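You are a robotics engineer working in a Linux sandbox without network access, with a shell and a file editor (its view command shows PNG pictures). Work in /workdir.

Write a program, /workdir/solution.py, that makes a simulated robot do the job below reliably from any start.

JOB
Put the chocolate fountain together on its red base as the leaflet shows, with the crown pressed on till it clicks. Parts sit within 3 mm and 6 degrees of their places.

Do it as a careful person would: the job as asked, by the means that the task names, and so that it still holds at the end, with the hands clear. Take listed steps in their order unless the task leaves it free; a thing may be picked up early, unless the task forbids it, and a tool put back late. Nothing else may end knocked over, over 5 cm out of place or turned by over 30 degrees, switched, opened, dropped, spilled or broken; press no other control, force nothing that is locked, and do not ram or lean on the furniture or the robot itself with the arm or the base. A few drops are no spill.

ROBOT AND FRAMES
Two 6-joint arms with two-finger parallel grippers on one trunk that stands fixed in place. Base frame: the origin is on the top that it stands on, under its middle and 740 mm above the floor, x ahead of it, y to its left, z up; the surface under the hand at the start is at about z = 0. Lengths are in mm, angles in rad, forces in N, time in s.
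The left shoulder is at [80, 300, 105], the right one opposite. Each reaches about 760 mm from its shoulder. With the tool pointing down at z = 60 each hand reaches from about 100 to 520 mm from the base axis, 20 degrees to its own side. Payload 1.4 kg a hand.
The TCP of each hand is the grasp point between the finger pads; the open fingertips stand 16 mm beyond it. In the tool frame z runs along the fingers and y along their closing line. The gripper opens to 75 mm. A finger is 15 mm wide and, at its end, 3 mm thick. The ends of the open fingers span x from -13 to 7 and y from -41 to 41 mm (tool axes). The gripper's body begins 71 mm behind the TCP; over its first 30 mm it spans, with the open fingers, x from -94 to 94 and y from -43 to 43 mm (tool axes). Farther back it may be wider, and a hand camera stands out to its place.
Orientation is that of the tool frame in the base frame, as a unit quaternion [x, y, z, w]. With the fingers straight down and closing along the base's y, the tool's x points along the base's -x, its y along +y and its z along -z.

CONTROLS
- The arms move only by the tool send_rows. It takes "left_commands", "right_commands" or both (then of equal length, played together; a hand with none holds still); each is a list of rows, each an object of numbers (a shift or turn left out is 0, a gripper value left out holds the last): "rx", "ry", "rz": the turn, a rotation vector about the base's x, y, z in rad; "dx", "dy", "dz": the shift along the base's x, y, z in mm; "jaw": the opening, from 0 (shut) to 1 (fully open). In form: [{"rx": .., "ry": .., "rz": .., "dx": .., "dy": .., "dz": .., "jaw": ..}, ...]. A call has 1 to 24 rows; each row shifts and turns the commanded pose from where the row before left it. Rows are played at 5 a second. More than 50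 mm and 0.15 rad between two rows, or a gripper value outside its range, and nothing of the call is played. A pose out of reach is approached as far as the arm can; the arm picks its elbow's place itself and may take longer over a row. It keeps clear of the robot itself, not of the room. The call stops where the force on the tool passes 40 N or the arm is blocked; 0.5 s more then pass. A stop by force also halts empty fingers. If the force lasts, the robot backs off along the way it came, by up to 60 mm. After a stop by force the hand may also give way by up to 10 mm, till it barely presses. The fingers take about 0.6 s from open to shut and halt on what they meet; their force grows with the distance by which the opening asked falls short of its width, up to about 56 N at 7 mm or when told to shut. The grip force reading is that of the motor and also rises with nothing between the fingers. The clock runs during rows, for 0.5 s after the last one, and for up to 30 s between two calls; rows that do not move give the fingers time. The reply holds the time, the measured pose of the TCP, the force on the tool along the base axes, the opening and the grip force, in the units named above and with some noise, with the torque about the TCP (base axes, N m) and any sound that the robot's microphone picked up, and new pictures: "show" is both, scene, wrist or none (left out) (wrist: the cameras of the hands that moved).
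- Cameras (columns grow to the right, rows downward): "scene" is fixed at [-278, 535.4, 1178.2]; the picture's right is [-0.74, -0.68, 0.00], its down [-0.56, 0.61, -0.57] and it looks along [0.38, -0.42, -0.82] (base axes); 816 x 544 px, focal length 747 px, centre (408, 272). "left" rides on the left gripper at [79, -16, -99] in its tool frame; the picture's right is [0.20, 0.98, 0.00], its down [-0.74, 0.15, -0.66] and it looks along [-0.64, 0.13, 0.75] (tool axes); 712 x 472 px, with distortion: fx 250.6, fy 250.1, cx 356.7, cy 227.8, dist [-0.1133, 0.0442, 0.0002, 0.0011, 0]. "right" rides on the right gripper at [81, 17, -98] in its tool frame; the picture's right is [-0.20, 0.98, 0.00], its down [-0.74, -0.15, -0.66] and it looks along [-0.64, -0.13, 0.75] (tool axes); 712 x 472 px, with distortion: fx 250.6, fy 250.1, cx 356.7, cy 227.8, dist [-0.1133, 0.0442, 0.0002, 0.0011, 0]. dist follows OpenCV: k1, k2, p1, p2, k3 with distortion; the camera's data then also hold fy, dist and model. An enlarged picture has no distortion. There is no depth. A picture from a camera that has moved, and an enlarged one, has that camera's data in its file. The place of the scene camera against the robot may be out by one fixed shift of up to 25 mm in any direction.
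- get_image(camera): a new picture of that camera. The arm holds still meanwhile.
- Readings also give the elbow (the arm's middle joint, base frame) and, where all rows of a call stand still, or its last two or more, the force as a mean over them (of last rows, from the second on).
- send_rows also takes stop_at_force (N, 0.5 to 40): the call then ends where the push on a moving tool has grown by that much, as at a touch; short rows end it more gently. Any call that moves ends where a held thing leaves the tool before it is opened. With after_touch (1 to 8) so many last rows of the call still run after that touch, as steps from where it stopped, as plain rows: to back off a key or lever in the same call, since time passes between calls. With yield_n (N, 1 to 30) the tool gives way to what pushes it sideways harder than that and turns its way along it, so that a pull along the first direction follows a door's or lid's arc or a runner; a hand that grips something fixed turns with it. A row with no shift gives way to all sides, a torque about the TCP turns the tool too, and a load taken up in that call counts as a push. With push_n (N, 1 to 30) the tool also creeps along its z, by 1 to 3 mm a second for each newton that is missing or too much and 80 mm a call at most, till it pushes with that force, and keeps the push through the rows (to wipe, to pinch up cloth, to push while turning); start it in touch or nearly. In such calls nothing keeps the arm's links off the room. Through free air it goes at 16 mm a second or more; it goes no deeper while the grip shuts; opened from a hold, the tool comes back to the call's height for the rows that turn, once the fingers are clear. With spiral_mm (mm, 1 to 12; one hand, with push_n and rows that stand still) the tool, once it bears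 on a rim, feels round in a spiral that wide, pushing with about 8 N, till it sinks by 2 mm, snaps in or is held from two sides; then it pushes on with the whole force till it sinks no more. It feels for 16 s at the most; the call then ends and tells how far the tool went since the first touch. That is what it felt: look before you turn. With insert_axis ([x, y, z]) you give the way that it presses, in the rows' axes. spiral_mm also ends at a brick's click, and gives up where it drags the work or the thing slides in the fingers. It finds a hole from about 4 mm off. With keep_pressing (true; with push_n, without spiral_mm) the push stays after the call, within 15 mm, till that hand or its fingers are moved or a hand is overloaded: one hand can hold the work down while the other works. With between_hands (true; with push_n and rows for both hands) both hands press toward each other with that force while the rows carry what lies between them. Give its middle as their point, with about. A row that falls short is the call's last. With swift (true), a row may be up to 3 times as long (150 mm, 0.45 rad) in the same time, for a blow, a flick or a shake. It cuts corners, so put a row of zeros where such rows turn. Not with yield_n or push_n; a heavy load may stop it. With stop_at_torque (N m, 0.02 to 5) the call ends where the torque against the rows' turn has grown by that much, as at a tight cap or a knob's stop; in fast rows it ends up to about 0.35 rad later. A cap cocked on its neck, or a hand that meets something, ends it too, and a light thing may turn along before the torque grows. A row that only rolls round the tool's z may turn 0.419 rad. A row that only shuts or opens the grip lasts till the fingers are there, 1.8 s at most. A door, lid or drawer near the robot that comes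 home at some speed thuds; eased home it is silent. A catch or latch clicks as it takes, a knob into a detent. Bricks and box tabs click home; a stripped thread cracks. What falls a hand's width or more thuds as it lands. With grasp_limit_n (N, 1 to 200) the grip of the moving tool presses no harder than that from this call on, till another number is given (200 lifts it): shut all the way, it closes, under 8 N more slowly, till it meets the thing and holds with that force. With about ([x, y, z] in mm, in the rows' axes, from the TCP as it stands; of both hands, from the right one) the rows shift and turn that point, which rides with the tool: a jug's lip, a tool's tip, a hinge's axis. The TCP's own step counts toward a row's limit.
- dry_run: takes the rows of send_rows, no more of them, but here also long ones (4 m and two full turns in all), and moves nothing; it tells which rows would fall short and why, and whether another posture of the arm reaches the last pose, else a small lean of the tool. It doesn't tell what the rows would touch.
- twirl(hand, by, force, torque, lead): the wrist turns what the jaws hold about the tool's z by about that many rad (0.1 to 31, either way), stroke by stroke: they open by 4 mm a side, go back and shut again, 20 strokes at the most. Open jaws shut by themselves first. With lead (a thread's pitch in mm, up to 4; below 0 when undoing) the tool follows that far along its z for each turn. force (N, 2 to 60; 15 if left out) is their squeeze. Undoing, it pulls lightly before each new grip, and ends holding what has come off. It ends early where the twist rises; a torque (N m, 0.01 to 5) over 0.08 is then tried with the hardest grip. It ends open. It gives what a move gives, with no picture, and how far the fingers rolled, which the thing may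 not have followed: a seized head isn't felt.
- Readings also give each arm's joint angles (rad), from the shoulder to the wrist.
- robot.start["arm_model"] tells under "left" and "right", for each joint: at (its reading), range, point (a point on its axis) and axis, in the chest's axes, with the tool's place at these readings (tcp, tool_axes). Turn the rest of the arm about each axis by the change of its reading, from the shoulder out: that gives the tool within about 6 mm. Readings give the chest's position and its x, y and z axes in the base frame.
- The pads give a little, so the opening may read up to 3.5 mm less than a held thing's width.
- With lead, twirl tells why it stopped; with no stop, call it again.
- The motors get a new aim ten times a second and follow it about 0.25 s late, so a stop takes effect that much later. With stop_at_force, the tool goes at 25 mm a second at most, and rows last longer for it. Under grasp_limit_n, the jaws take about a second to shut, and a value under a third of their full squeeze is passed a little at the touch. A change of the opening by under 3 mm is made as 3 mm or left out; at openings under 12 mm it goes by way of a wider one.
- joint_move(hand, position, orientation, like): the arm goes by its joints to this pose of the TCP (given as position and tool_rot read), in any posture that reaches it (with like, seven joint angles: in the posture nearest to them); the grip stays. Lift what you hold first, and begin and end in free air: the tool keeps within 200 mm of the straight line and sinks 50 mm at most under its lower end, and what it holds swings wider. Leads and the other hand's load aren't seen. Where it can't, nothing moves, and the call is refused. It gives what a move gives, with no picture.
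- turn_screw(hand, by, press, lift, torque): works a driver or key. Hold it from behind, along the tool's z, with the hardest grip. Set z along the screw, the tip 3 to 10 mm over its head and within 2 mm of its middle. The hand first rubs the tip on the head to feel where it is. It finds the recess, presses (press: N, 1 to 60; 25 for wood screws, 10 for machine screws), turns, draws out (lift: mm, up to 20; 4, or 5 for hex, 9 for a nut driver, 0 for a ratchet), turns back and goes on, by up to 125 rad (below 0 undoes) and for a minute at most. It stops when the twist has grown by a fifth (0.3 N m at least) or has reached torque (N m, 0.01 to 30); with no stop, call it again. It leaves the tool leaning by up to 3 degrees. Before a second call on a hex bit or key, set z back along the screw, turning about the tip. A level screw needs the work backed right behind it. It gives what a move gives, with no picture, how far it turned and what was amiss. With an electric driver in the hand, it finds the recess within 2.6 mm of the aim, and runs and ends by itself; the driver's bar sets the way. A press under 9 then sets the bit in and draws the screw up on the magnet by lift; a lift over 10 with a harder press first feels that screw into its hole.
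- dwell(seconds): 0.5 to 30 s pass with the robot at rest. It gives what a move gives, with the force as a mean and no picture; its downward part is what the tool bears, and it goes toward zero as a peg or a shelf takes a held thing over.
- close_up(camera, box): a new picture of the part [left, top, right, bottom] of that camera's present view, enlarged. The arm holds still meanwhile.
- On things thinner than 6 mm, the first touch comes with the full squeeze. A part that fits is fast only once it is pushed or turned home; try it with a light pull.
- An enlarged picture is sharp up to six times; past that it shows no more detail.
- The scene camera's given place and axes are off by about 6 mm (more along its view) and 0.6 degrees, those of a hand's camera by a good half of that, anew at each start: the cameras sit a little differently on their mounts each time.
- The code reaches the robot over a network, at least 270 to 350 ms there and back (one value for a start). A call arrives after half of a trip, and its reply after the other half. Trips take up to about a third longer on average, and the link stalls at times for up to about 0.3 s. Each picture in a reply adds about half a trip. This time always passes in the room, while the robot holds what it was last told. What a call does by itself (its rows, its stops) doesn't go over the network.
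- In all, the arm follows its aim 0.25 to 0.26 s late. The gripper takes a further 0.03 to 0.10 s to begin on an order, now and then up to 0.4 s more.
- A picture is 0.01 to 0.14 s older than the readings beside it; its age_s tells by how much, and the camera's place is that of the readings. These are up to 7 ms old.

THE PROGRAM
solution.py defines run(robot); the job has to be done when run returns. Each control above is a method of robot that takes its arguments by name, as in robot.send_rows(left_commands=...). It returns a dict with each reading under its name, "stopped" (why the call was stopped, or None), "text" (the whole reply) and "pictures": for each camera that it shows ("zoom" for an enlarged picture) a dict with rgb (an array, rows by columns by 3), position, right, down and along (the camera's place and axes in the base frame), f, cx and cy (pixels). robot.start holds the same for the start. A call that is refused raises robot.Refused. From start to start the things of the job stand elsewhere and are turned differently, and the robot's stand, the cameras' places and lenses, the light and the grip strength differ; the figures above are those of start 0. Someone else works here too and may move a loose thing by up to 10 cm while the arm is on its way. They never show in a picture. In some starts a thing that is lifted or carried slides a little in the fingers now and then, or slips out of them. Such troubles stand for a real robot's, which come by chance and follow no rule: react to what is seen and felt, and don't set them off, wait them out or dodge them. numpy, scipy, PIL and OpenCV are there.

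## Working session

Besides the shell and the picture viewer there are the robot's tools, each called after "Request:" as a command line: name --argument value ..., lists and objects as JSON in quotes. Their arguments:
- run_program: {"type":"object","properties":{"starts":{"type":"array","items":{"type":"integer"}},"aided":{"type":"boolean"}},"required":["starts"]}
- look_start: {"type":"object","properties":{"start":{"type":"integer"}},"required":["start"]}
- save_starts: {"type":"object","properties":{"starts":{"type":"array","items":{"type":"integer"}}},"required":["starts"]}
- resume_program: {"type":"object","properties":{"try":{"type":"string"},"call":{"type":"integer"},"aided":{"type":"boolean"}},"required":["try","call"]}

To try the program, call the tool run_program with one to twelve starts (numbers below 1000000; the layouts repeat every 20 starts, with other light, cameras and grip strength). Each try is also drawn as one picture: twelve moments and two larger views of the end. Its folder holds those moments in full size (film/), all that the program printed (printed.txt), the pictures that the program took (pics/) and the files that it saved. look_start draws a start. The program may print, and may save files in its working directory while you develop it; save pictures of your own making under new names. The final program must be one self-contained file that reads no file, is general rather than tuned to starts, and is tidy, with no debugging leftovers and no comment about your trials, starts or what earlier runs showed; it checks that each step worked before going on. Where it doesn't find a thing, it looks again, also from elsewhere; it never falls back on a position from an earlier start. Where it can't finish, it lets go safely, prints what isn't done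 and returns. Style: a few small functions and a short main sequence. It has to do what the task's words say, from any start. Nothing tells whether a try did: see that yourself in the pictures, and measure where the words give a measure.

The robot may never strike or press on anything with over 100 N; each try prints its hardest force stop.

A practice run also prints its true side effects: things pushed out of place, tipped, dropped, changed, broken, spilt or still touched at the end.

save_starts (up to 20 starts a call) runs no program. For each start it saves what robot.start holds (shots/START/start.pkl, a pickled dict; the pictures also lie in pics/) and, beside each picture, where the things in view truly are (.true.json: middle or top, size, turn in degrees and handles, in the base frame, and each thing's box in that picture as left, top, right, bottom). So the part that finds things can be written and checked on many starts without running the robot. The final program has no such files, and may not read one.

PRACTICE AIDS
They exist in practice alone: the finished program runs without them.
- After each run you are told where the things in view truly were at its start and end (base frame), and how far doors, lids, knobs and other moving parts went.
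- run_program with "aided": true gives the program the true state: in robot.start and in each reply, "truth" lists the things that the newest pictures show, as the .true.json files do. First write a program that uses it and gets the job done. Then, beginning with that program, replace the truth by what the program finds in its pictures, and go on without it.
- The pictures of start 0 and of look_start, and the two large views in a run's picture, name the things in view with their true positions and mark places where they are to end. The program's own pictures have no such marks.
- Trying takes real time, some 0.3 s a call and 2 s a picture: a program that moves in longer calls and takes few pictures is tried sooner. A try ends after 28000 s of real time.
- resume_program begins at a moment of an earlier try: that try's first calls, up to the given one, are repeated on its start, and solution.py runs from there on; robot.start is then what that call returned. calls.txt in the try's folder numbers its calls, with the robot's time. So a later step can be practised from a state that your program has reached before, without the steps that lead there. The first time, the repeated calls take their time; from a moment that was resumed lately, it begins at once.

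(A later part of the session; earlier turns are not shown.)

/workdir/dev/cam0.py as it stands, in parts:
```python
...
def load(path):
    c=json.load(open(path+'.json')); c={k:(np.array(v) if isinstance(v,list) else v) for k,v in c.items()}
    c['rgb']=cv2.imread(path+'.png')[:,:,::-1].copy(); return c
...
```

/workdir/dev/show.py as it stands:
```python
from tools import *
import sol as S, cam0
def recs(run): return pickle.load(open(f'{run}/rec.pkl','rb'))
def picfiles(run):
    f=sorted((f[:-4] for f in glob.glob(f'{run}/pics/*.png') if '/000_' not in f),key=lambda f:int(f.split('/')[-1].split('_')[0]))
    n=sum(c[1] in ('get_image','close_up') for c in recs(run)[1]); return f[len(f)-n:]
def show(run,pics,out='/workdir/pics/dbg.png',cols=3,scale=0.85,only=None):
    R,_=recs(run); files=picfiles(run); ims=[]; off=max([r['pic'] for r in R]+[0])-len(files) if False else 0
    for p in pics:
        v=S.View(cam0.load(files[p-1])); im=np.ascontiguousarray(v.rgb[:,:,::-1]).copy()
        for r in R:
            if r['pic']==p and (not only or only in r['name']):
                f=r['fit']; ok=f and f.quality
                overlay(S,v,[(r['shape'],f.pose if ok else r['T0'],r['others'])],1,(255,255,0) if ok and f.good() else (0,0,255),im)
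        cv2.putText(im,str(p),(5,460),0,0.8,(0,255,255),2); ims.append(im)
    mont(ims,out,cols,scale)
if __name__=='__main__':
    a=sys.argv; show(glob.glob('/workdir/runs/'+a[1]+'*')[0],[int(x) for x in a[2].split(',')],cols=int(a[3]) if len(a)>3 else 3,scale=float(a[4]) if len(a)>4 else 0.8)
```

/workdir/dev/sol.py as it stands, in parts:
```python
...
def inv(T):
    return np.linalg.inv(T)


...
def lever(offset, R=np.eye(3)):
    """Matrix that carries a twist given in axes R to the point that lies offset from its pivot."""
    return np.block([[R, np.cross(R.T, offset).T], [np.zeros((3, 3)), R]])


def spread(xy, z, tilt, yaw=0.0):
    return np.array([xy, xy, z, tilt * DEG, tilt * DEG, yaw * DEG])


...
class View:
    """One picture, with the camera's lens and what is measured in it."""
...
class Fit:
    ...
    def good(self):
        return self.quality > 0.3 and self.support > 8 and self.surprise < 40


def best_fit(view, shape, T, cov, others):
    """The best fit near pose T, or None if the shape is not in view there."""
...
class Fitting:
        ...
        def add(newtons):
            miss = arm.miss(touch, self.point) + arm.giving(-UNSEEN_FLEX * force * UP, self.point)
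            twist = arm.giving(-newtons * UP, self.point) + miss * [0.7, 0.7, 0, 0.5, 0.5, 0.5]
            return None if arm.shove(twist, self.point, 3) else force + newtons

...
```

```bash
cd /workdir/dev; grep -n "SNAP" ../runs/019_start406/log.txt; awk '/SNAP 2/,/SNAP 3/' ../runs/019_start406/log.txt | cut -c1-200 | head -150
```

```text
6:[8] SNAP 1
223:[87] SNAP 2
319:[149] SNAP 3
470:[259] SNAP 4
574:[332] SNAP 5
662:[408] SNAP 6
765:[478] SNAP 7
849:[552] SNAP 8
938:[616] SNAP 9
[87] SNAP 2
[87] plan auger right [36.  30.5 46.5] [ 373.9 -297.4    5.1]
[90]   travelled left [240.2 426.1 290. ] miss [0.8 1.7 3.3]
[91]   jaws right (52,) -> 51.9 0.1
[94]   travelled right [ 303.6 -338.8  107.7] miss [-1.  -0.9 -0.7]
[95]     fit p31 r tower q0.48 n49 t0.97 s11 sh0.65 ok d [-3.3  5.7 -7.5  0.4  1.1  0.2] sd [2.7 3.9 2.6] at [ 369.1 -215.8   -2.5]
[95]     fit p31 r first sleeve q0.67 n62 t0.99 s1 sh1.00 ok d [ 2.4 -0.5 -0.7 -0.1  0.1  0.2] sd [2.1 1.  1.1] at [ 375.8 -372.     4.2]
[95]     fit p31 r auger q0.51 n56 t0.95 s0 sh1.00 ok d [ 0.3  0.3 -0.  -0.1 -0.  -0.2] sd [2.2 1.6 0.9] at [ 374.5 -296.7    5. ]
[95]     fit p31 r second sleeve q0.66 n60 t0.99 s0 sh1.00 ok d [-0.1 -0.2 -0.2 -0.  -0.  -0. ] sd [1.6 1.3 1. ] at [ 373.5 -446.5    4.8]
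[95]     fit p31 r middle tier q0.59 n47 t0.55 s6 sh0.40 ok d [-0.4  1.3 -0.2 -0.1 -0.1 -0.1] sd [1.  0.9 0.9] at [ 256.7 -255.3    4.7]
[95]     fit p31 r base q0.44 n22 t0.80 s5 sh0.33 ok d [ 2.3  3.5 -0.5  0.   0.1  0. ] sd [1.9 2.  1.1] at [292.  -51.9  -0.3]
[95]     fit p31 r basin q0.62 n37 t0.37 s1 sh0.48 ok d [-0.4 -1.2 -0.3 -0.  -0.  -0. ] sd [1.7 2.  0.7] at [291.7 -57.   69.5]
[97]     fit p32 r tower q0.66 n172 t0.93 s1 sh0.62 ok d [ 0.3 -0.6  0.6 -0.1 -0.1 -0. ] sd [1.6 1.3 1.1] at [ 375.4 -220.1    5.4]
[97]     fit p32 r auger q0.65 n151 t0.94 s2 sh0.74 ok d [-0.   0.2  0.   0.1 -0.1  3.1] sd [2.1 1.6 0.8] at [ 374.9 -296.9    5. ]
[97]     fit p32 r first sleeve q0.71 n89 t0.99 s2 sh0.49 ok d [-0.   0.1 -0.4 -0.1 -0.1 -0.1] sd [1.2 0.7 0.8] at [ 374.  -372.6    4.4]
[101]     fit p33 r tower q0.67 n168 t0.88 s2 sh0.64 ok d [-0.  -1.3 -0.  -0.1 -0.  -0.1] sd [1.4 1.  1. ] at [ 375.4 -221.     4.9]
[101]     fit p33 r auger q0.69 n162 t0.90 s1 sh0.73 ok d [-0.6 -0.1  0.1  0.1 -0.1  1.8] sd [1.9 1.5 0.8] at [ 374.6 -297.2    5.2]
[101]     fit p33 r first sleeve q0.72 n72 t0.97 s1 sh0.42 ok d [-0.  -0.1 -0.4 -0.  -0.  -0.1] sd [1.  0.6 0.8] at [ 374.  -372.7    4.4]
[103]   jaws right (0,) -> 21.6 52.9
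[103] TAKE auger 21.6 [71.8  1.4 60.3] [-0. -0.]
[105]     fit p34 r tower q0.63 n176 t0.94 s0 sh0.68 ok d [-0.1 -0.3  0.2 -0.  -0.  -0. ] sd [1.5 0.9 1.3] at [ 375.  -220.1    5.1]
[105]     fit p34 r auger* q0.72 n171 t0.88 s1 sh0.71 ok d [-0.  -1.5  0.  -0.   0.   5.6] sd [1.9 1.7 2.3] at [ 372.6 -297.6   43. ]
[105]     fit p34 r first sleeve q0.69 n20 t0.00 s2 sh0.12 ok d [ 1.1 -0.6 -1.2 -0.   0.   0. ] sd [1.  0.6 1. ] at [ 375.1 -372.8    3.5]
[105]  HOLD 21.6 [71.9 -0.  60.1] [ 372.4 -297.6   43.1] [ 0.4 -0.3]
[110]   travelled right [287.5 -60.3 231.9] miss [-1.2 -2.2 -1.7]
[111]     fit p35 r basin q0.37 n47 t0.88 s3 sh0.24 ok d [ 0.4  1.2  4.7  0.3 -0.5  0. ] sd [3.5 3.4 3.5] at [291.2 -54.6  74.3]
[111]     fit p35 r auger* q0.65 n154 t0.92 s0 sh0.71 ok d [ 0.1 -0.1 -0.1 -0.1  0.  -0.5] sd [1.4 0.7 2.2] at [288.4 -61.2 132.9]
[111]  HOLD 21.6 [71.9 -0.2 60.2] [288.4 -61.2 132.9] [0.9 1.4]
[112]   jaws left (75,) -> 74.6 0.1
[112]   side view left [106.1 119.3 209.6] far 255 angle -90
[114]   travelled left [210.7  42.2 213.9] miss [-1.1  3.1  1.4]
[115]     fit p36 l basin q0.39 n130 t0.95 s0 sh0.95 ok d [-0.9  1.6 -1.3  0.1  0.2  0.1] sd [3.9 4.6 4.5] at [291.6 -54.3  68.4]
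[115]     fit p36 l base q0.35 n16 t0.33 s2 sh0.23 ok d [ 2.7 -0.9 -1.6 -0.2 -0.   0.1] sd [2.3 0.8 1.8] at [292.4 -58.4  -1.2]
[115]     fit p36 l tower q0.53 n22 t1.00 s0 sh0.42 ok d [-0.8 -0.2  0.   0.1  0.  -0.1] sd [3.5 2.2 2. ] at [ 374.2 -219.5    4.9]
[115]     fit p36 l auger* q0.25 n13 t0.94 s2 sh0.58 BAD d [-0.3 -1.7  0.8  0.  -0.   0.9] sd [2.2 1.3 1.4] at [287.5 -62.5 133.8]
[115]     fit p36 l middle tier q0.32 n24 t0.83 s0 sh0.99 ok d [ 1.  -0.5 -0.5 -0.  -0.   0. ] sd [2.9 1.9 1.9] at [ 258.  -257.1    4.4]
[116]     fit p37 r basin q0.40 n55 t0.93 s1 sh0.27 ok d [-0.6  0.   0.8  0.1 -0.  -0. ] sd [1.3 0.4 1.4] at [291.4 -56.5  70.5]
[116]     fit p37 r auger* q0.64 n142 t0.88 s0 sh0.75 ok d [ 0.1 -0.1 -0.  -0.  -0.1 -0.1] sd [1.2 0.5 1.3] at [288.9 -61.1 132.3]
[117]     fit p38 l basin q0.38 n186 t1.00 s4 sh0.86 ok d [-2.3  0.8  1.5  0.1  0.2  0. ] sd [2.1 0.6 1.2] at [290.5 -54.2  71.2]
[117]     fit p38 l base q0.51 n32 t0.13 s1 sh0.14 ok d [ 0.9  0.2 -0.5 -0.   0.   0. ] sd [2.  0.6 1.7] at [291.9 -56.5  -0.1]
[117]     fit p38 l tower q0.57 n56 t1.00 s1 sh0.42 ok d [-2.4  0.9  0.4  0.  -0.   0. ] sd [3.2 1.4 1.8] at [ 373.6 -217.6    5.3]
[117]     fit p38 l auger* q0.49 n56 t0.87 s2 sh0.57 ok d [-1.3 -1.3  1.5 -0.  -0.1  0.7] sd [2.  1.1 1.2] at [287.  -61.5 133.8]
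[117]     fit p38 l middle tier q0.46 n50 t0.66 s3 sh0.64 ok d [ 4.7 -2.1 -2.   0.   0.   0. ] sd [2.7 1.8 1.7] at [ 259.8 -260.5    2.9]
[117]   look h 132.6 off [-5.7 -1.3] tilt [1.5 0.5] -> h 133.1 off [-7.  -0.8] tilt [1.4 0.6]  
[120]      step h 119.7 off [0.1 0.4] tilt [0.3 0.5] lag [-2.  -0.5 -3.1] F [ 1.2 -1.2  0.6]
[121]      step h 114.7 off [-0.5  0.2] tilt [0.6 0.2] lag [-2.  -0.8 -3.4] F [1.6 0.2 2.7]
[121]   lowered (115, 12, 0.3) True h 114.7 off [-0.5  0.2] tilt [0.6 0.2] lag [-2.  -0.8 -3.4] F [1.6 0.2 2.7]
[122]     fit p39 r basin q0.35 n67 t0.88 s4 sh0.38 ok d [-1.4  0.6  0.9  0.1 -0.1  0. ] sd [1.2 0.5 1.3] at [290.1 -56.2  70.7]
[122]     fit p39 r auger* q0.59 n131 t0.87 s1 sh0.76 ok d [ 0.8  0.  -0.6  0.   0.1 -0.1] sd [1.1 0.5 1.2] at [290.8 -56.1 114.7]
[122]     fit p39 r base q0.53 n8 t0.00 s0 sh0.03 ok d [ 0.1  0.  -0.4  0.  -0.  -0. ] sd [1.  0.4 1.5] at [291.  -55.9  -0. ]
[123]     fit p40 l basin q0.39 n205 t0.96 s2 sh0.92 ok d [-1.9  0.6  1.3  0.1  0.   0. ] sd [2.  0.5 1.2] at [290.4 -54.2  71. ]
[123]     fit p40 l base q0.56 n43 t0.24 s1 sh0.18 ok d [ 1.1  0.2 -0.6  0.   0.  -0. ] sd [2.  0.6 1.6] at [291.9 -56.4  -0.2]
[123]     fit p40 l tower q0.56 n55 t1.00 s1 sh0.42 ok d [-2.8  0.8  0.5  0.  -0.   0. ] sd [3.2 1.3 1.8] at [ 373.1 -217.3    5.3]
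[123]     fit p40 l auger* q0.50 n55 t0.87 s0 sh0.56 ok d [ 0.7 -0.2 -0.1  0.1 -0.1 -0.8] sd [1.9 0.7 0.9] at [290.9 -57.2 115. ]
[123]     fit p40 l middle tier q0.44 n57 t0.67 s1 sh0.76 ok d [ 2.  -0.8 -0.7 -0.   0.   0. ] sd [2.7 1.8 1.7] at [ 258.5 -257.9    4.2]
[123]   look h 114.7 off [-0.5  0.2] tilt [0.6 0.2] -> h 114.9 off [-1.2  0.5] tilt [0.4 0.2]  
[125]   aligned (113,) [-0.6 -0.7  0. ] h 112.8 off [-0.6 -0.3] tilt [0.3 0.2] lag [-1.9 -0.1 -2.9] F [2.3 0.4 2.7]
[126]      step h 109.9 off [-0.7 -1.6] tilt [0.  0.3] lag [-2.3 -1.2 -3.5] F [2.2 1.1 1.5]
[127]      step h 108.7 off [-0.6 -0.9] tilt [-0.1  0.1] lag [-2.3 -1.3 -3.1] F [1.3 0.  1.7]
[127]   lowered (108.5, 2.2, 0.2) True h 108.7 off [-0.6 -0.9] tilt [-0.1  0.1] lag [-2.3 -1.3 -3.1] F [1.3 0.  1.7]
[128]      step h 108.1 off [ 0.3 -0.8] tilt [-0.2  0.2] lag [-1.5 -1.3 -2.1] F [0.4 0.3 1.3]
[129]      step h 106.2 off [ 1.2 -0.9] tilt [-0.4  0.1] lag [-0.6 -1.8 -2.4] F [2.6 1.1 2.4]
[130]      step h 105.4 off [ 1.1 -0.2] tilt [-0.6  0.1] lag [-0.2 -1.5 -1.7] F [ 2.9 -0.4  2.3]
[131]      step h 104.3 off [ 1.  -0.8] tilt [-0.4  0.1] lag [ 0.6 -2.2 -1.2] F [-1.3  0.2 -2. ]
[131]   lowered (104, 1.6, 0.2, 5) True h 104.3 off [ 1.  -0.8] tilt [-0.4  0.1] lag [ 0.6 -2.2 -1.2] F [-1.3  0.2 -2. ]
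[132]      step h 103.0 off [ 1.1 -0.2] tilt [-0.4  0. ] lag [ 0.8 -1.9  0. ] F [ 0.6 -0.8  1.4]
[133]      step h 100.6 off [1.1 0.1] tilt [-0.5  0.1] lag [ 0.9 -1.6  0.1] F [ 3.1 -0.2  1.8]
[134]      step h 99.4 off [1.  0.6] tilt [-0.5  0.1] lag [ 1.  -1.   0.5] F [ 3.  -0.6  1.8]
[134]   lowered (99, 2.5, 0.3, 7) True h 99.4 off [1.  0.6] tilt [-0.5  0.1] lag [ 1.  -1.   0.5] F [ 3.  -0.6  1.8]
[135]     fit p41 r basin q0.37 n90 t0.96 s3 sh0.48 ok d [-1.   0.6  0.4 -0.1  0.   0.1] sd [1.1 0.5 1.1] at [290.5 -56.   70.1]
[135]     fit p41 r base q0.64 n12 t0.00 s3 sh0.04 ok d [ 0.7  0.5 -0.7 -0.1  0.   0. ] sd [1.  0.4 1.4] at [291.3 -55.2  -0.3]
[135]     fit p41 r auger* q0.52 n115 t0.84 s1 sh0.76 ok d [ 0.8  0.1 -0.4  0.  -0.1  0.5] sd [1.1 0.5 1.2] at [291.7 -55.2  99.6]
[136]     fit p42 l basin q0.39 n217 t0.94 s3 sh0.97 ok d [-1.7  0.8  1.2  0.   0.   0. ] sd [1.9 0.5 1.1] at [290.7 -54.2  71. ]
[136]     fit p42 l base q0.53 n38 t0.43 s1 sh0.16 ok d [ 1.1  0.3 -0.6  0.   0.  -0. ] sd [1.9 0.5 1.6] at [292.1 -56.3  -0.1]
[136]     fit p42 l tower q0.69 n43 t1.00 s2 sh0.27 ok d [-3.8  1.4  2.1  0.  -0.   0. ] sd [3.2 1.3 1.7] at [ 372.5 -216.2    6.9]
[136]     fit p42 l auger* q0.48 n52 t0.86 s1 sh0.56 ok d [ 2.  -0.2 -0.6 -0.  -0.1 -0.1] sd [1.9 0.7 1. ] at [292.8 -57.1  99.4]
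[136]     fit p42 l middle tier q0.45 n62 t0.70 s1 sh0.83 ok d [ 2.1 -0.7 -0.8 -0.   0.   0. ] sd [2.7 1.7 1.7] at [ 258.6 -257.8    4.2]
[136]   look h 99.4 off [1.  0.6] tilt [-0.5  0.1] -> h 99.7 off [0.  0.3] tilt [-0.6 -0. ]  
[137]      step h 99.0 off [ 1.1 -0.6] tilt [-0.5  0. ] lag [ 0.8 -1.5  1.5] F [0.5 0.2 2.2]
[138]      step h 96.3 off [ 1.1 -0.6] tilt [-0.5  0. ] lag [ 0.9 -1.6  0.4] F [ 2.1 -0.1  0.9]
[138]   lowered (98, 10, 0.6) True h 96.3 off [ 1.1 -0.6] tilt [-0.5  0. ] lag [ 0.9 -1.6  0.4] F [ 2.1 -0.1  0.9]
[139]      step h 94.6 off [ 0.9 -1.2] tilt [-0.3 -0.1] lag [ 1.1 -2.7  1.7] F [0.2 0.7 1.1]
[140]      step h 91.8 off [ 0.8 -0.3] tilt [-0.1 -0.1] lag [ 1.3 -2.2  1.8] F [-0.7 -0.8  2.8]
[141]      step h 89.9 off [1.3 0.3] tilt [-0.3 -0.1] lag [ 1.6 -1.7  1.7] F [-0.5 -0.5  3.2]
[141]   lowered (90, 3, 0.6, 6) True h 89.9 off [1.3 0.3] tilt [-0.3 -0.1] lag [ 1.6 -1.7  1.7] F [-0.5 -0.5  3.2]
[145]   centred h 91.3 off [ 0.6 -1.5] tilt [ 0.1 -0. ] lag [ 4.1 -2.6  3. ] F [-1.2  1.6 -3. ]
[146]   jaws right (52,) -> 51.7 0.1
[148]     fit p43 l basin q0.35 n182 t0.99 s5 sh0.86 ok d [-1.7  1.   1.   0.   0.1  0. ] sd [1.9 0.5 1.1] at [291.  -54.1  70.7]
[148]     fit p43 l base q0.46 n14 t0.34 s1 sh0.07 ok d [ 0.3  0.4 -0.2 -0.  -0.   0. ] sd [1.9 0.5 1.6] at [291.6 -55.8   0.2]
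[148]     fit p43 l tower q0.68 n63 t1.00 s1 sh0.33 ok d [-2.4  1.2  0.7 -0.1  0.   0. ] sd [3.1 1.2 1.7] at [ 373.6 -217.2    5.5]
[148]     fit p43 l auger q0.48 n89 t0.93 s1 sh0.80 ok d [ 1.3  0.1 -0.4 -0.1 -0.3 -3. ] sd [1.9 0.7 3.2] at [292.7 -56.8  90.1]
[148]     fit p43 l middle tier q0.48 n61 t0.68 s4 sh0.63 ok d [ 4.4 -1.6 -1.9  0.   0.   0. ] sd [2.6 1.7 1.7] at [ 260.  -260.     3.1]
[149]     fit p44 r basin q0.37 n139 t0.99 s9 sh0.69 ok d [-1.9 -2.   1.1 -0.1  0.  -0.5] sd [1.6 0.7 1.6] at [291.5 -58.5  70.8]
[149]     fit p44 r base q0.58 n7 t0.00 s1 sh0.03 BAD d [ 1.3  0.1 -1.1  0.   0.  -0. ] sd [1.4 0.4 1.5] at [292.  -55.   -0.7]
[149]     fit p44 r auger q0.50 n97 t0.97 s3 sh0.81 ok d [ 0.5  0.2 -0.3  0.6  0.1  2.2] sd [1.4 0.6 1. ] at [291.8 -55.3  90.3]
[149] LEFT auger True rel [ 0.1 -0.1 90.1] tilt [-0.1  0.1] world [291.5 -55.7  90.6] [ 0.2 -0.1]
[149] SNAP 3
```

```bash
cd /workdir/dev; awk '/SNAP 3/,/SNAP 4/' ../runs/019_start406/log.txt | grep -v "step h" | grep -v "tier q\|sleeve q" | cut -c1-170 | head -110; python3 show.py 019_start406 47,48,49,50,51,52 3 0.75
```

```text
[149] SNAP 3
[149] plan tower right [29.  44.4 46.6] [ 374.7 -219.5    4.8]
[151]   travelled left [240.2 426.1 290. ] miss [2.7 0.9 3.5]
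[152]   jaws right (62,) -> 61.6 0.0
[156]   travelled right [ 315.2 -277.8  108.3] miss [-0.9  1.1 -1.9]
[157]     fit p45 r tower q0.48 n91 t0.96 s1 sh1.00 ok d [ 0.4  2.1 -1.3  0.2  0.1  0.1] sd [2.8 3.4 2.3] at [ 373.9 -217.5    3.6]
[157]     fit p45 r base q0.36 n33 t0.58 s5 sh0.52 ok d [ 3.1  4.2 -0.4  0.1 -0.1  0.1] sd [2.1 2.1 1.1] at [291.1 -50.6   0.1]
[157]     fit p45 r basin q0.57 n68 t0.29 s2 sh0.83 ok d [-1.4 -1.8 -0.2  0.  -0.  -0. ] sd [1.9 1.6 0.6] at [291.5 -57.8  69.7]
[157]     fit p45 r auger q0.34 n12 t0.90 s5 sh0.55 ok d [ 1.1  1.7 -0.7 -0.2 -0.1  0.3] sd [1.8 1.5 0.5] at [291.3 -53.2  90.1]
[159]     fit p46 r tower q0.72 n230 t0.82 s0 sh0.68 ok d [ 0.1  0.4 -0.3 -0.  -0.   0. ] sd [2.2 1.9 1.1] at [ 374.8 -219.3    4.5]
[159]     fit p46 r base q0.51 n46 t0.60 s1 sh0.24 ok d [ 0.8  1.3 -0.3  0.1 -0.1  0. ] sd [1.6 1.7 0.9] at [290.7 -53.6   0.3]
[159]     fit p46 r basin q0.81 n61 t0.06 s2 sh0.30 ok d [-1.5 -1.8  0.1 -0.1 -0.1  0. ] sd [1.5 1.4 0.5] at [291.3 -57.5  70. ]
[161]     fit p47 r tower q0.72 n218 t0.70 s1 sh0.65 ok d [ 1.  -0.7 -0.3 -0.1  0.  -0. ] sd [2.  1.7 0.9] at [ 376.  -219.7    4.4]
[161]     fit p47 r basin q0.83 n65 t0.08 s3 sh0.34 ok d [-1.3 -2.4 -0.1 -0.1 -0.1 -0. ] sd [1.4 1.5 0.5] at [292.  -57.9  69.7]
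[161]     fit p47 r base q0.55 n46 t0.62 s2 sh0.25 ok d [ 1.   1.2 -0.4  0.1 -0.1 -0. ] sd [1.3 1.4 0.7] at [291.  -53.7   0.3]
[166]   jaws right (0,) -> 30.4 53.1
[166] TAKE tower 30.4 [77.4 -0.3 52.2] [0. 0.]
[168]     fit p48 r tower* q0.33 n74 t0.94 s2 sh0.47 ok d [ 0.9  0.4 -2.7  0.1  0.7 -0. ] sd [1.9 1.7 2.3] at [ 375.2 -217.1   40.8]
[168]     fit p48 r basin q0.57 n94 t0.47 s3 sh0.34 ok d [-0.6 -1.3  0.9  0.1 -0.2  0. ] sd [1.4 1.6 0.9] at [291.9 -56.7  70.6]
[168]     fit p48 r base q0.60 n29 t0.64 s2 sh0.14 ok d [ 0.9  1.6 -0.8  0.2  0.1 -0. ] sd [1.3 1.4 0.9] at [290.6 -53.5  -0.2]
[168]  HOLD 30.4 [79.4  0.  53.8] [ 374.7 -217.5   40.7] [0.5 0.4]
[172]   travelled right [285.7 -63.4 375.9] miss [-4.5 -4.  -8.1]
[173]     fit p49 r tower* q0.33 n77 t1.00 s0 sh0.48 ok d [ 0.5  0.1 -1.3 -0.   0.3  0. ] sd [1.4 0.7 2.1] at [284.9 -62.  270.7]
[173]  HOLD 30.4 [80.3  0.1 54.6] [284.7 -62.2 270.8] [1.7 1.5]
[173]   jaws left (75,) -> 74.6 None
[173]   side view left [106.  119.8 199.5] far 255 angle -90
[175]   travelled left [210.7  42.9 203.9] miss [ 0.2 -0.3 -1.1]
[176]     fit p50 l basin q0.39 n134 t0.93 s0 sh0.96 ok d [-1.4 -0.4 -0.1  0.  -0.  -0.1] sd [3.8 4.7 4.3] at [290.2 -54.9  69.7]
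[176]     fit p50 l base q0.58 n24 t0.89 s2 sh0.23 ok d [ 1.7 -0.9 -1.3 -0.1  0.1  0. ] sd [2.3 0.7 1.6] at [291.4 -56.8  -0.7]
[176]     fit p50 l tower* q0.21 n8 t1.00 s3 sh0.29 BAD d [ 3.6 -2.4  3.   0.5 -0.2 -0.4] sd [3.5 3.1 3.3] at [286.2 -66.3 273.8]
[176]     fit p50 l auger q0.11 n9 t0.96 s1 sh1.00 BAD d [-1.1  0.3  1.  -0.  -0.  -0.2] sd [2.1 0.6 1.1] at [290.6 -54.4  91.5]
[177]     fit p51 r tower* q0.34 n76 t1.00 s1 sh0.48 ok d [-0.5 -0.1  0.1 -0.1  0.6  0. ] sd [1.3 0.5 1.3] at [284.7 -62.4 271.4]
[178]     fit p52 l tower* q0.36 n35 t1.00 s12 sh0.31 ok d [-5.6 -2.  -6.4  0.3 -0.2  0.4] sd [3.4 2.8 3.2] at [279.2 -60.6 264.9]
[178]     fit p52 l auger q0.08 n4 t0.78 s6 sh0.25 BAD d [ 4.6 -0.6 -2.6 -0.   0.   0.1] sd [2.  0.6 1. ] at [294.8 -58.5  88. ]
[178]   look h 270.2 off [-9.7  0.9] tilt [2.1 0.1] -> h 265.3 off [-12.2   3.8] tilt [2.4 0.2]  
[180]   lowered (186, 12, 0.3) False h 265.0 off [ 7.8 -1.5] tilt [-2.2  0. ] lag [-1.3 -0.7  3.9] F [-3.3  1.2  6.3]
[182]     fit p53 r tower* q0.37 n84 t1.00 s0 sh0.47 ok d [-0.5  0.   0.   0.1  0.1 -0. ] sd [1.2 0.5 1.3] at [270.5 -67.9 165.5]
[182]     fit p53 r basin q0.46 n22 t0.25 s2 sh0.10 ok d [-2.7 -1.5 -1.7 -0.1  0.5 -0.1] sd [2.2 2.2 2.7] at [290.6 -58.3  68.1]
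[183]     fit p54 l basin q0.38 n108 t0.98 s3 sh0.50 ok d [-2.5  0.3  1.5  0.1  0.1  0. ] sd [2.  0.5 1.1] at [290.  -53.9  71.4]
[183]     fit p54 l tower* q0.23 n36 t1.00 s2 sh0.47 BAD d [ 0.6 -1.2  0.7 -0.3  0.1  0. ] sd [1.9 1.  1. ] at [270.8 -67.1 167.9]
[183]     fit p54 l auger q0.13 n22 t0.93 s20 sh0.81 BAD d [-5.2  1.8  3.6 -0.1  0.  -0.4] sd [2.  0.5 1. ] at [288.1 -50.9  94.2]
[183]     fit p54 l tower* q0.54 n100 t1.00 s7 sh0.55 ok d [ -1.4  -3.  -20.9  -0.4  -0.    0. ] sd [6.3 6.1 8. ] at [268.2 -67.5 146.4]
[183]   look h 164.4 off [-16.    4.6] tilt [ 4.9 -1.4] -> h 145.7 off [-18.9   7.3] tilt [ 5.  -1.5]  
[187]     fit p55 r tower* q0.49 n132 t1.00 s23 sh0.46 ok d [-4.4 -0.4 -1.8  0.1  1.6  0. ] sd [1.4 2.  1.5] at [288.3 -57.7 187.5]
[188]     fit p56 l basin q0.30 n43 t0.77 s14 sh0.25 BAD d [-6.2  1.6  3.3 -0.   0.1  0. ] sd [1.9 0.5 1.1] at [287.1 -50.8  73.1]
[188]     fit p56 l tower* q0.19 n37 t1.00 s13 sh0.62 BAD d [-0.  -0.5  3.1 -0.4  0.2 -0. ] sd [2.  0.8 1.1] at [290.6 -56.4 189.2]
[188]     fit p56 l auger q0.07 n5 t0.74 s1 sh0.35 BAD d [-0.9 -0.1  0.6  0.  -0.  -0.2] sd [1.9 0.6 1. ] at [290.2 -55.   91.2]
[188]     fit p56 l tower* q0.49 n97 t1.00 s2 sh0.62 ok d [ 1.9 -7.8  3.4 -2.5 -1.1  0.1] sd [6.3 6.1 8.1] at [287.8 -63.4 189.6]
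[188]   look h 188.4 off [ 0.6 -0.4] tilt [-1.  -0.4] -> h 189.0 off [-4.5 -1.7] tilt [3.1 0.5]  
[192]     fit p57 r tower* q0.73 n188 t1.00 s9 sh0.46 ok d [ 2.5  3.4 -2.7  1.6  0.3  0.1] sd [1.4 2.1 1.6] at [290.3 -50.4 184. ]
[193]     fit p58 l basin q0.26 n40 t0.78 s17 sh0.27 BAD d [-7.   1.7  3.7 -0.1  0.1  0. ] sd [1.9 0.5 1.1] at [286.7 -50.2  73.6]
[193]     fit p58 l tower* q0.57 n111 t1.00 s2 sh0.62 ok d [ 2.2 -0.2  0.8  0.1 -0.  -0. ] sd [2.  0.8 1.2] at [290.4 -53.4 186.7]
[193]     fit p58 l auger q0.09 n7 t0.66 s7 sh0.40 BAD d [-2.2  0.1  2.2  0.  -0.  -0.4] sd [1.9 0.6 1. ] at [289.4 -54.1  92.8]
[193]   look h 186.4 off [0.9 1.3] tilt [-0.5  0.7] -> h 186.1 off [0.1 3.1] tilt [-0.7 -1.2]  
[198]   aligned (184,) [-0.6 -0.7  0. ] h 189.2 off [ 2.5 -3.5] tilt [-0.9  1.2] lag [-0.3  1.4 -3.9] F [-1.9  0.4 -3.6]
[203]   lowered (179.5, 2.2, 0.2) True h 177.8 off [-2.6 -0.6] tilt [0.4 0.7] lag [-1.6 -1.9 -4.3] F [ 0.4 -0.2  1.9]
[204]   lowered (175, 1.6, 0.2, 5) True h 174.7 off [-3.3 -0.7] tilt [0.9 0.7] lag [-2.4 -2.1 -5.6] F [1.2 0.6 1.7]
[206]   lowered (170, 2.5, 0.3, 7) True h 170.5 off [-0.3 -0.2] tilt [0.3 0.1] lag [-1.9 -2.3 -5.3] F [2.  0.9 1.3]
[207]     fit p59 r tower* q0.73 n194 t1.00 s1 sh0.46 ok d [ 1.3 -0.1 -1.  -0.   0.   0. ] sd [1.2 0.5 1.3] at [291.2 -55.8 170.1]
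[208]     fit p60 l basin q0.35 n79 t0.95 s9 sh0.39 ok d [-2.5  1.4  1.7 -0.  -0.1  0. ] sd [1.9 0.5 1.1] at [290.3 -53.   71.6]
[208]     fit p60 l tower* q0.56 n117 t1.00 s1 sh0.66 ok d [ 1.3 -0.4  0.1 -0.  -0.  -0. ] sd [2.  0.8 1. ] at [291.  -57.7 170.8]
[208]     fit p60 l auger q0.08 n8 t0.66 s5 sh0.50 BAD d [-1.6 -0.4  1.5  0.1  0.  -0.2] sd [1.9 0.5 0.9] at [289.6 -54.7  92.1]
[208]   look h 170.5 off [-0.3 -0.2] tilt [0.3 0.1] -> h 170.2 off [-1.6  0. ] tilt [ 0.3 -0. ]  
[214]   lowered (96.5, 12, 0.3) True h 97.1 off [0.1 0.1] tilt [-0.1 -0.2] lag [-2.7 -1.5 -6.5] F [2.2 0.6 1.2]
[218]     fit p61 r basin q0.45 n39 t0.69 s1 sh0.16 ok d [-0.8  0.4  0.3  0.2  0.  -0.1] sd [1.7 1.1 2. ] at [290.6 -55.6  70.2]
[218]     fit p61 r tower* q0.42 n115 t1.00 s6 sh0.46 ok d [ 1.1 -0.9 -1.7 -0.4 -0.5 -0. ] sd [1.2 0.5 1.2] at [292.2 -55.3  94.6]
[219]     fit p62 l basin q0.38 n179 t0.91 s5 sh0.84 ok d [-1.5  1.   1.2 -0.  -0.   0. ] sd [1.9 0.5 1.1] at [290.9 -53.8  71.1]
[219]     fit p62 l base q0.61 n26 t0.95 s5 sh0.12 ok d [ 0.9  0.9 -0.7  0.1  0.   0. ] sd [1.9 0.5 1.5] at [291.9 -55.2  -0.1]
[219]     fit p62 l tower* q0.37 n81 t1.00 s1 sh0.66 ok d [ 1.7 -0.4 -0.2 -0.   0.  -0. ] sd [1.9 0.8 1. ] at [292.5 -57.1  95.1]
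[219]   look h 95.7 off [0.8 0.2] tilt [-0.8 -0.2] -> h 94.9 off [-0.3 -0.5] tilt [-1.3  0.3]  
[220]     fit p63 r basin q0.46 n40 t0.69 s1 sh0.16 ok d [-0.7 -0.1  0.7  0.1 -0.  -0. ] sd [1.1 0.4 0.9] at [290.9 -56.   70.6]
[220]     fit p63 r tower* q0.43 n119 t1.00 s1 sh0.46 ok d [ 1.  -0.  -0.9 -0.  -0.   0. ] sd [1.1 0.5 1.2] at [292.1 -55.4  94.7]
[221]     fit p64 l basin q0.37 n175 t0.91 s2 sh0.84 ok d [-1.7  0.6  1.1 -0.  -0.   0. ] sd [1.9 0.5 1. ] at [290.4 -54.   71. ]
[221]     fit p64 l base q0.66 n33 t0.94 s3 sh0.13 ok d [ 0.9  0.5 -0.6  0.1  0.1  0. ] sd [1.9 0.5 1.5] at [291.6 -55.4   0.1]
[221]     fit p64 l tower* q0.38 n84 t1.00 s1 sh0.66 ok d [ 1.7 -0.5 -0.8 -0.  -0.  -0. ] sd [1.9 0.7 1. ] at [292.4 -57.3  94.4]
[221]   look h 94.9 off [-0.3 -0.5] tilt [-1.3  0.3] -> h 94.6 off [-0.4 -0.4] tilt [-1.3  0.4]  
[226]   aligned (94.5,) [-0.6 -0.7  0. ] h 95.5 off [-1.1  0.3] tilt [-0.   0.1] lag [-0.6  0.9  1.1] F [-1.4 -0.2  1. ]
[229]   lowered (90.0, 2.2, 0.2) True h 90.5 off [ 0.4 -1.4] tilt [-0.1  0.1] lag [ 2.  -1.4  2.3] F [1.4 1.4 0.5]
[234]   lowered (85.5, 1.6, 0.2, 5) True h 84.9 off [0.2 0.8] tilt [-0.5 -0.1] lag [ 2.4 -0.6  4.5] F [ 1.5 -0.9  1.6]
[236]   lowered (80.5, 2.5, 0.3, 7) True h 81.2 off [0.3 0.1] tilt [-0.4  0. ] lag [ 2.3 -0.9  4.8] F [1.4 0.1 1.8]
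[237]     fit p65 r basin q0.35 n35 t0.97 s3 sh0.18 ok d [0.2 0.8 0.2 0.1 0.1 0.1] sd [1.2 0.6 1.1] at [291.1 -54.7  70.1]
[237]     fit p65 r tower* q0.42 n115 t1.00 s1 sh0.46 ok d [ 1.   0.1 -0.7  0.  -0.2  0. ] sd [1.1 0.5 1.2] at [291.  -55.2  80.8]
[238]     fit p66 l basin q0.44 n188 t0.87 s2 sh0.75 ok d [-2.4  0.2  1.3  0.1 -0.  -0. ] sd [1.9 0.5 1. ] at [289.6 -53.8  71.2]
[238]     fit p66 l base q0.60 n39 t0.97 s2 sh0.18 ok d [ 0.8  0.6 -0.6  0.   0.   0. ] sd [1.9 0.5 1.5] at [291.6 -55.1   0. ]
[238]     fit p66 l tower* q0.38 n84 t1.00 s4 sh0.66 ok d [ 2.4  0.1 -2.2 -0.1 -0.   0. ] sd [1.9 0.7 1.1] at [292.3 -56.9  79.2]
[238]   look h 81.2 off [0.3 0.1] tilt [-0.4  0. ] -> h 80.0 off [-0.4  0.4] tilt [-0.5 -0.1]  
[238]   lowered (82, 10, 0.6) True h 80.0 off [-0.4  0.4] tilt [-0.5 -0.1] lag [ 1.2 -0.2  4.7] F [1.4 0.1 1.8]
[240]   lowered (74, 3, 0.6, 6) False h 78.9 off [ 3.1 -0.9] tilt [-0.7  0. ] lag [ 3.7 -1.3  9.6] F [-1.7  0.8  7.9]
[242]     fit p67 r basin q0.46 n45 t0.97 s6 sh0.17 ok d [-1.  -0.2 -0.6  0.1  0.1 -0. ] sd [1.1 0.4 0.9] at [290.8 -56.2  69.3]
[242]     fit p67 r tower* q0.44 n121 t1.00 s0 sh0.46 ok d [ 0.3 -0.1 -0.  -0.  -0.1 -0. ] sd [1.1 0.5 1.2] at [291.9 -54.8  81. ]
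[243]     fit p68 l basin q0.44 n187 t0.87 s2 sh0.75 ok d [-2.4  0.2  1.3  0.  -0.  -0. ] sd [1.8 0.5 1. ] at [289.6 -53.9  71.2]
[243]     fit p68 l base q0.62 n41 t0.97 s2 sh0.18 ok d [ 0.7  0.5 -0.6  0.1  0.  -0. ] sd [1.9 0.5 1.5] at [291.5 -55.1   0.1]
[243]     fit p68 l tower* q0.35 n75 t1.00 s4 sh0.65 ok d [ 1.7 -1.2 -0.7 -0.3  0.   0. ] sd [1.9 0.7 1.1] at [292.3 -56.9  80.4]
[243]   look h 79.7 off [ 1.4 -1.2] tilt [0.1 0.1] -> h 80.7 off [-0.1 -0.1] tilt [0.1 0. ]  
[243]   lowered (82, 10, 0.6) True h 80.7 off [-0.1 -0.1] tilt [0.1 0. ] lag [ 2.2 -0.7  4.3] F [-1.2  0.2 -1.8]
[245]   lowered (74, 3, 0.6, 6) False h 80.0 off [ 3. -1.] tilt [-0.6  0.1] lag [ 4.  -1.4  9.6] F [-1.7  0.3  8.9]
[247]     fit p69 r basin q0.46 n44 t0.97 s1 sh0.17 ok d [-0.8 -0.2  0.3  0.   0.  -0. ] sd [1.  0.4 0.9] at [290.9 -56.   70.2]
[247]     fit p69 r tower* q0.47 n131 t1.00 s9 sh0.47 ok d [ 0.9 -0.  -3.5 -0.  -0.5 -0. ] sd [1.1 0.5 1.2] at [292.3 -54.7  78. ]
[248]     fit p70 l basin q0.44 n188 t0.85 s2 sh0.75 ok d [-2.5  0.3  1.4  0.  -0.  -0. ] sd [1.8 0.5 1. ] at [289.6 -53.7  71.3]
[248]     fit p70 l base q0.61 n42 t0.96 s2 sh0.19 ok d [ 0.6  0.5 -0.6  0.1  0.  -0. ] sd [1.8 0.5 1.5] at [291.5 -55.    0.1]
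[248]     fit p70 l tower* q0.55 n112 t1.00 s42 sh0.62 BAD d [ 3.2 -1.  -5.1 -0.7 -0.1  0.1] sd [1.9 0.7 1.1] at [293.4 -58.   73.7]
[248]     fit p70 l tower* q0.59 n118 t1.00 s1 sh0.61 ok d [ 2.6 -1.  -5.  -0.7 -0.2 -0. ] sd [6.3 6.  8.1] at [292.9 -57.6  73.8]
[248]   look h 80.8 off [ 1.3 -1. ] tilt [0.  0.1] -> h 73.3 off [-0.5 -2.6] tilt [0.2 0.4]  
[251]   lowered (82, 10, 0.6) True h 73.4 off [ 0.4 -0.8] tilt [-0.   0.7] lag [ 3.9 -3.   4.5] F [ 4.1 -1.5  1.8]
[251]   lowered (74, 3, 0.6, 6) True h 73.4 off [ 0.4 -0.8] tilt [-0.   0.7] lag [ 3.9 -3.   4.5] F [ 4.1 -1.5  1.8]
[255]   centred h 76.3 off [ 0.4 -0.4] tilt [0.1 0. ] lag [ 4.8 -5.4  5.1] F [ 3.3 -2.  -3. ]
[256]   jaws right (62,) -> 62.5 0.1
[258]     fit p71 l basin q0.44 n185 t0.88 s4 sh0.73 ok d [-2.5 -0.2  1.4  0.  -0.  -0. ] sd [1.8 0.4 1. ] at [289.2 -54.   71.3]
[258]     fit p71 l base q0.64 n34 t0.91 s0 sh0.14 ok d [ 0.8 -0.  -0.7  0.  -0.  -0. ] sd [1.8 0.5 1.5] at [291.3 -55.4  -0. ]
[258]     fit p71 l tower q0.60 n149 t1.00 s3 sh0.65 ok d [ 2.3 -1.  -0.9 -0.2 -0.2 -0. ] sd [1.9 0.7 3.2] at [292.3 -57.4  73.7]
```

View /workdir/pics/dbg.png

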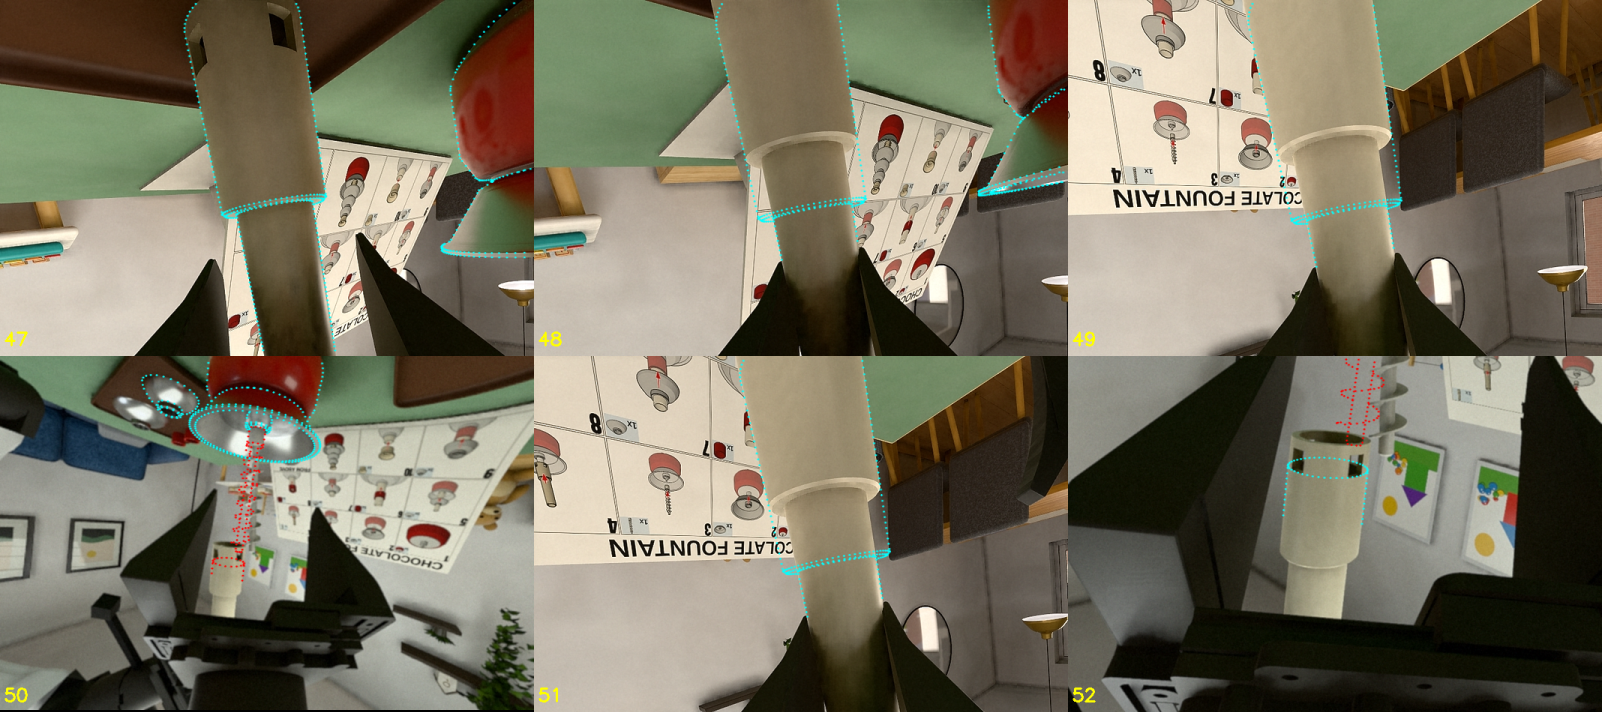

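```bash
cd /workdir/dev; cat > t_slide.py <<'E'
import pickle, glob, sys, numpy as np, os
os.chdir('/tmp'); sys.path.insert(0,'/workdir/dev')
import sol as S
np.set_printoptions(precision=1,suppress=True,linewidth=200)
import collections
Q=collections.defaultdict(list)
for run in sorted(glob.glob('/workdir/runs/01[5-9]_*')):
    try: R,C=pickle.load(open(run+'/rec.pkl','rb'))
    except Exception as e: print(run,e); continue
    last={}
    for r in R:
        f=r['fit']
        if not r['held'] or not f or not f.quality: continue
        own=np.linalg.norm(r['T0'][:3,3])<190
        Q[r['name'],own].append(f.quality)
        if own and f.good():
            P=r['mount']@f.pose
            if r['name'] in last:
                d=S.inv(last[r['name']][0])@P
                tilt=np.degrees(np.arccos(min(1,d[2,2])))
                if np.linalg.norm(d[:3,3])>4 or tilt>4: print(run[-12:],r['name'],'calls',last[r['name']][1],r['call'],'pic',r['pic'],d[:3,3],'tilt %.1f'%tilt,'q %.2f -> %.2f'%(last[r['name']][2],f.quality))
            last[r['name']]=(P,r['call'],f.quality)
for k in sorted(Q): print(k,len(Q[k]),np.percentile(Q[k],[0,1,5,25,50,95]).round(2).tolist())
E
python3 t_slide.py
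```

```text
015_start104 crown calls 574 585 pic 162 [-6.6 -3.1 23.6] tilt 4.2 q 0.71 -> 0.33
/workdir/runs/016_start15 [Errno 2] No such file or directory: '/workdir/runs/016_start15/rec.pkl'
/workdir/runs/016_start3 [Errno 2] No such file or directory: '/workdir/runs/016_start3/rec.pkl'
017_start210 tower calls 175 180 pic 56 [-0.5 -0.  -4.2] tilt 0.1 q 0.40 -> 0.56
017_start210 tower calls 184 196 pic 60 [ -0.4  -0.  -10.6] tilt 0.2 q 0.54 -> 0.55
017_start210 second sleeve calls 460 469 pic 122 [-0.5 -0.4  1.1] tilt 4.7 q 0.64 -> 0.65
017_start214 tower calls 168 174 pic 52 [-0.8  0.7 -5.2] tilt 0.6 q 0.57 -> 0.59
017_start215 large tier calls 521 561 pic 137 [ 2.7  1.8 -0.4] tilt 7.2 q 0.65 -> 0.75
017_start215 first sleeve calls 1234 1267 pic 303 [ 2.3 -1.6  3. ] tilt 0.5 q 0.72 -> 0.92
017_start215 middle tier calls 1512 1566 pic 375 [0.3 1.6 0.4] tilt 4.0 q 0.67 -> 0.64
019_start406 tower calls 182 187 pic 55 [  4.7   3.3 -22.7] tilt 2.0 q 0.37 -> 0.49
019_start409 tower calls 217 229 pic 60 [-1.2 -0.7 -5.8] tilt 0.8 q 0.54 -> 0.57
('auger', np.False_) 218 [0.19, 0.24, 0.31, 0.46, 0.51, 0.59]
('auger', np.True_) 266 [0.36, 0.38, 0.41, 0.47, 0.52, 0.65]
('basin', np.False_) 237 [0.32, 0.33, 0.37, 0.44, 0.53, 0.62]
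('basin', np.True_) 296 [0.57, 0.59, 0.61, 0.67, 0.71, 0.79]
('crown', np.False_) 231 [0.15, 0.38, 0.43, 0.5, 0.58, 0.73]
('crown', np.True_) 280 [0.08, 0.21, 0.5, 0.57, 0.64, 0.83]
('first sleeve', np.False_) 280 [0.1, 0.13, 0.43, 0.64, 0.73, 0.85]
('first sleeve', np.True_) 326 [0.13, 0.14, 0.62, 0.7, 0.77, 0.92]
('large tier', np.False_) 279 [0.36, 0.51, 0.55, 0.61, 0.69, 0.76]
('large tier', np.True_) 335 [0.16, 0.31, 0.56, 0.65, 0.71, 0.8]
('middle tier', np.False_) 220 [0.35, 0.39, 0.5, 0.6, 0.68, 0.78]
('middle tier', np.True_) 267 [0.47, 0.48, 0.54, 0.63, 0.67, 0.85]
('second sleeve', np.False_) 220 [0.28, 0.33, 0.42, 0.59, 0.68, 0.85]
('second sleeve', np.True_) 263 [0.47, 0.5, 0.54, 0.63, 0.68, 0.8]
('small tier', np.False_) 229 [0.36, 0.45, 0.53, 0.61, 0.66, 0.79]
('small tier', np.True_) 275 [0.41, 0.44, 0.49, 0.56, 0.62, 0.75]
('tower', np.False_) 346 [0.19, 0.31, 0.38, 0.55, 0.61, 0.78]
('tower', np.True_) 404 [0.28, 0.34, 0.41, 0.52, 0.55, 0.64]
```

```bash
cd /workdir/dev; cat > t_wide.py <<'E'
import pickle, glob, sys, numpy as np, os, time
sys.path.insert(0,'/workdir/dev')
import sol as S, cam0, show
np.set_printoptions(precision=1,suppress=True,linewidth=200)
out=[]
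for run in sorted(sum((glob.glob('/workdir/runs/'+p) for p in sys.argv[2:]),[])):
    R,C=show.recs(run); files=show.picfiles(run); done=set()
    for r in R:
        f=r['fit']
        if not r['held'] or not f or (r['pic'],r['name']) in done or r['name'] not in ('tower','auger'): continue
        done.add((r['pic'],r['name']))
        v=S.View(cam0.load(files[r['pic']-1])); T=r['T0']; shape=getattr(S,r['name'].upper())
        root=S.lever(np.zeros(3),T[:3,:3])*S.spread(1,15,1.5,shape.loose_yaw)
        t=time.process_time()
        g=S.best_fit(v,shape,T,r['cov']+root@root.T,r['others']); t=time.process_time()-t
        if g is None or not g.quality: continue
        own=np.linalg.norm(T[:3,3])<190; dz=(S.inv(T)@g.pose)[2,3]; d0=(S.inv(T)@f.pose)[2,3]
        out.append((run,r['pic'],r['name'],own,f.quality,g.quality,d0,dz,f.support,g.support,t))
        if g.quality>f.quality+0.03 and abs(dz-d0)>2: print(run[-12:],r['name'],'own' if own else 'side','pic',r['pic'],'q %.2f -> %.2f'%(f.quality,g.quality),'n %.0f -> %.0f'%(f.support,g.support),'dz %.1f -> %.1f'%(d0,dz),flush=True)
pickle.dump(out,open(sys.argv[1],'wb')); print(len(out),np.mean([o[-1] for o in out]))
E
(python3 t_wide.py /tmp/w17.pkl '017_*' > /tmp/w17.txt 2>&1 &) ; python3 t_wide.py /tmp/w19.pkl '019_*'; sleep 20; cat /tmp/w17.txt
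```

```text
019_start406 tower own pic 48 q 0.33 -> 0.69 n 74 -> 158 dz -2.7 -> -24.4
019_start406 tower own pic 49 q 0.33 -> 0.70 n 77 -> 165 dz -1.3 -> -24.6
019_start406 tower side pic 50 q 0.21 -> 0.60 n 8 -> 25 dz 2.9 -> -23.7
019_start406 tower own pic 51 q 0.34 -> 0.70 n 76 -> 161 dz 0.1 -> -23.4
019_start406 tower side pic 52 q 0.36 -> 0.63 n 35 -> 71 dz -6.5 -> -23.1
019_start406 tower own pic 53 q 0.37 -> 0.78 n 84 -> 179 dz -0.0 -> -23.3
019_start406 tower side pic 54 q 0.23 -> 0.54 n 36 -> 100 dz 0.6 -> -21.1
019_start406 tower own pic 61 q 0.42 -> 0.74 n 115 -> 204 dz -1.7 -> -8.9
019_start406 tower side pic 62 q 0.37 -> 0.61 n 81 -> 140 dz -0.2 -> -7.8
019_start406 tower own pic 63 q 0.43 -> 0.74 n 119 -> 204 dz -0.9 -> -7.9
019_start406 tower side pic 64 q 0.38 -> 0.60 n 84 -> 138 dz -0.8 -> -7.9
019_start406 tower own pic 65 q 0.42 -> 0.74 n 115 -> 205 dz -0.7 -> -7.5
019_start406 tower side pic 66 q 0.38 -> 0.58 n 84 -> 117 dz -2.1 -> -7.0
019_start406 tower own pic 67 q 0.44 -> 0.73 n 121 -> 204 dz -0.0 -> -6.9
019_start406 tower side pic 68 q 0.35 -> 0.58 n 75 -> 117 dz -0.7 -> -7.2
019_start406 tower own pic 69 q 0.47 -> 0.72 n 131 -> 201 dz -3.5 -> -7.2
316 0.25529062508860795
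017_start210 tower own pic 60 q 0.28 -> 0.55 n 66 -> 129 dz 0.9 -> -10.8
312 0.25228925825641
```

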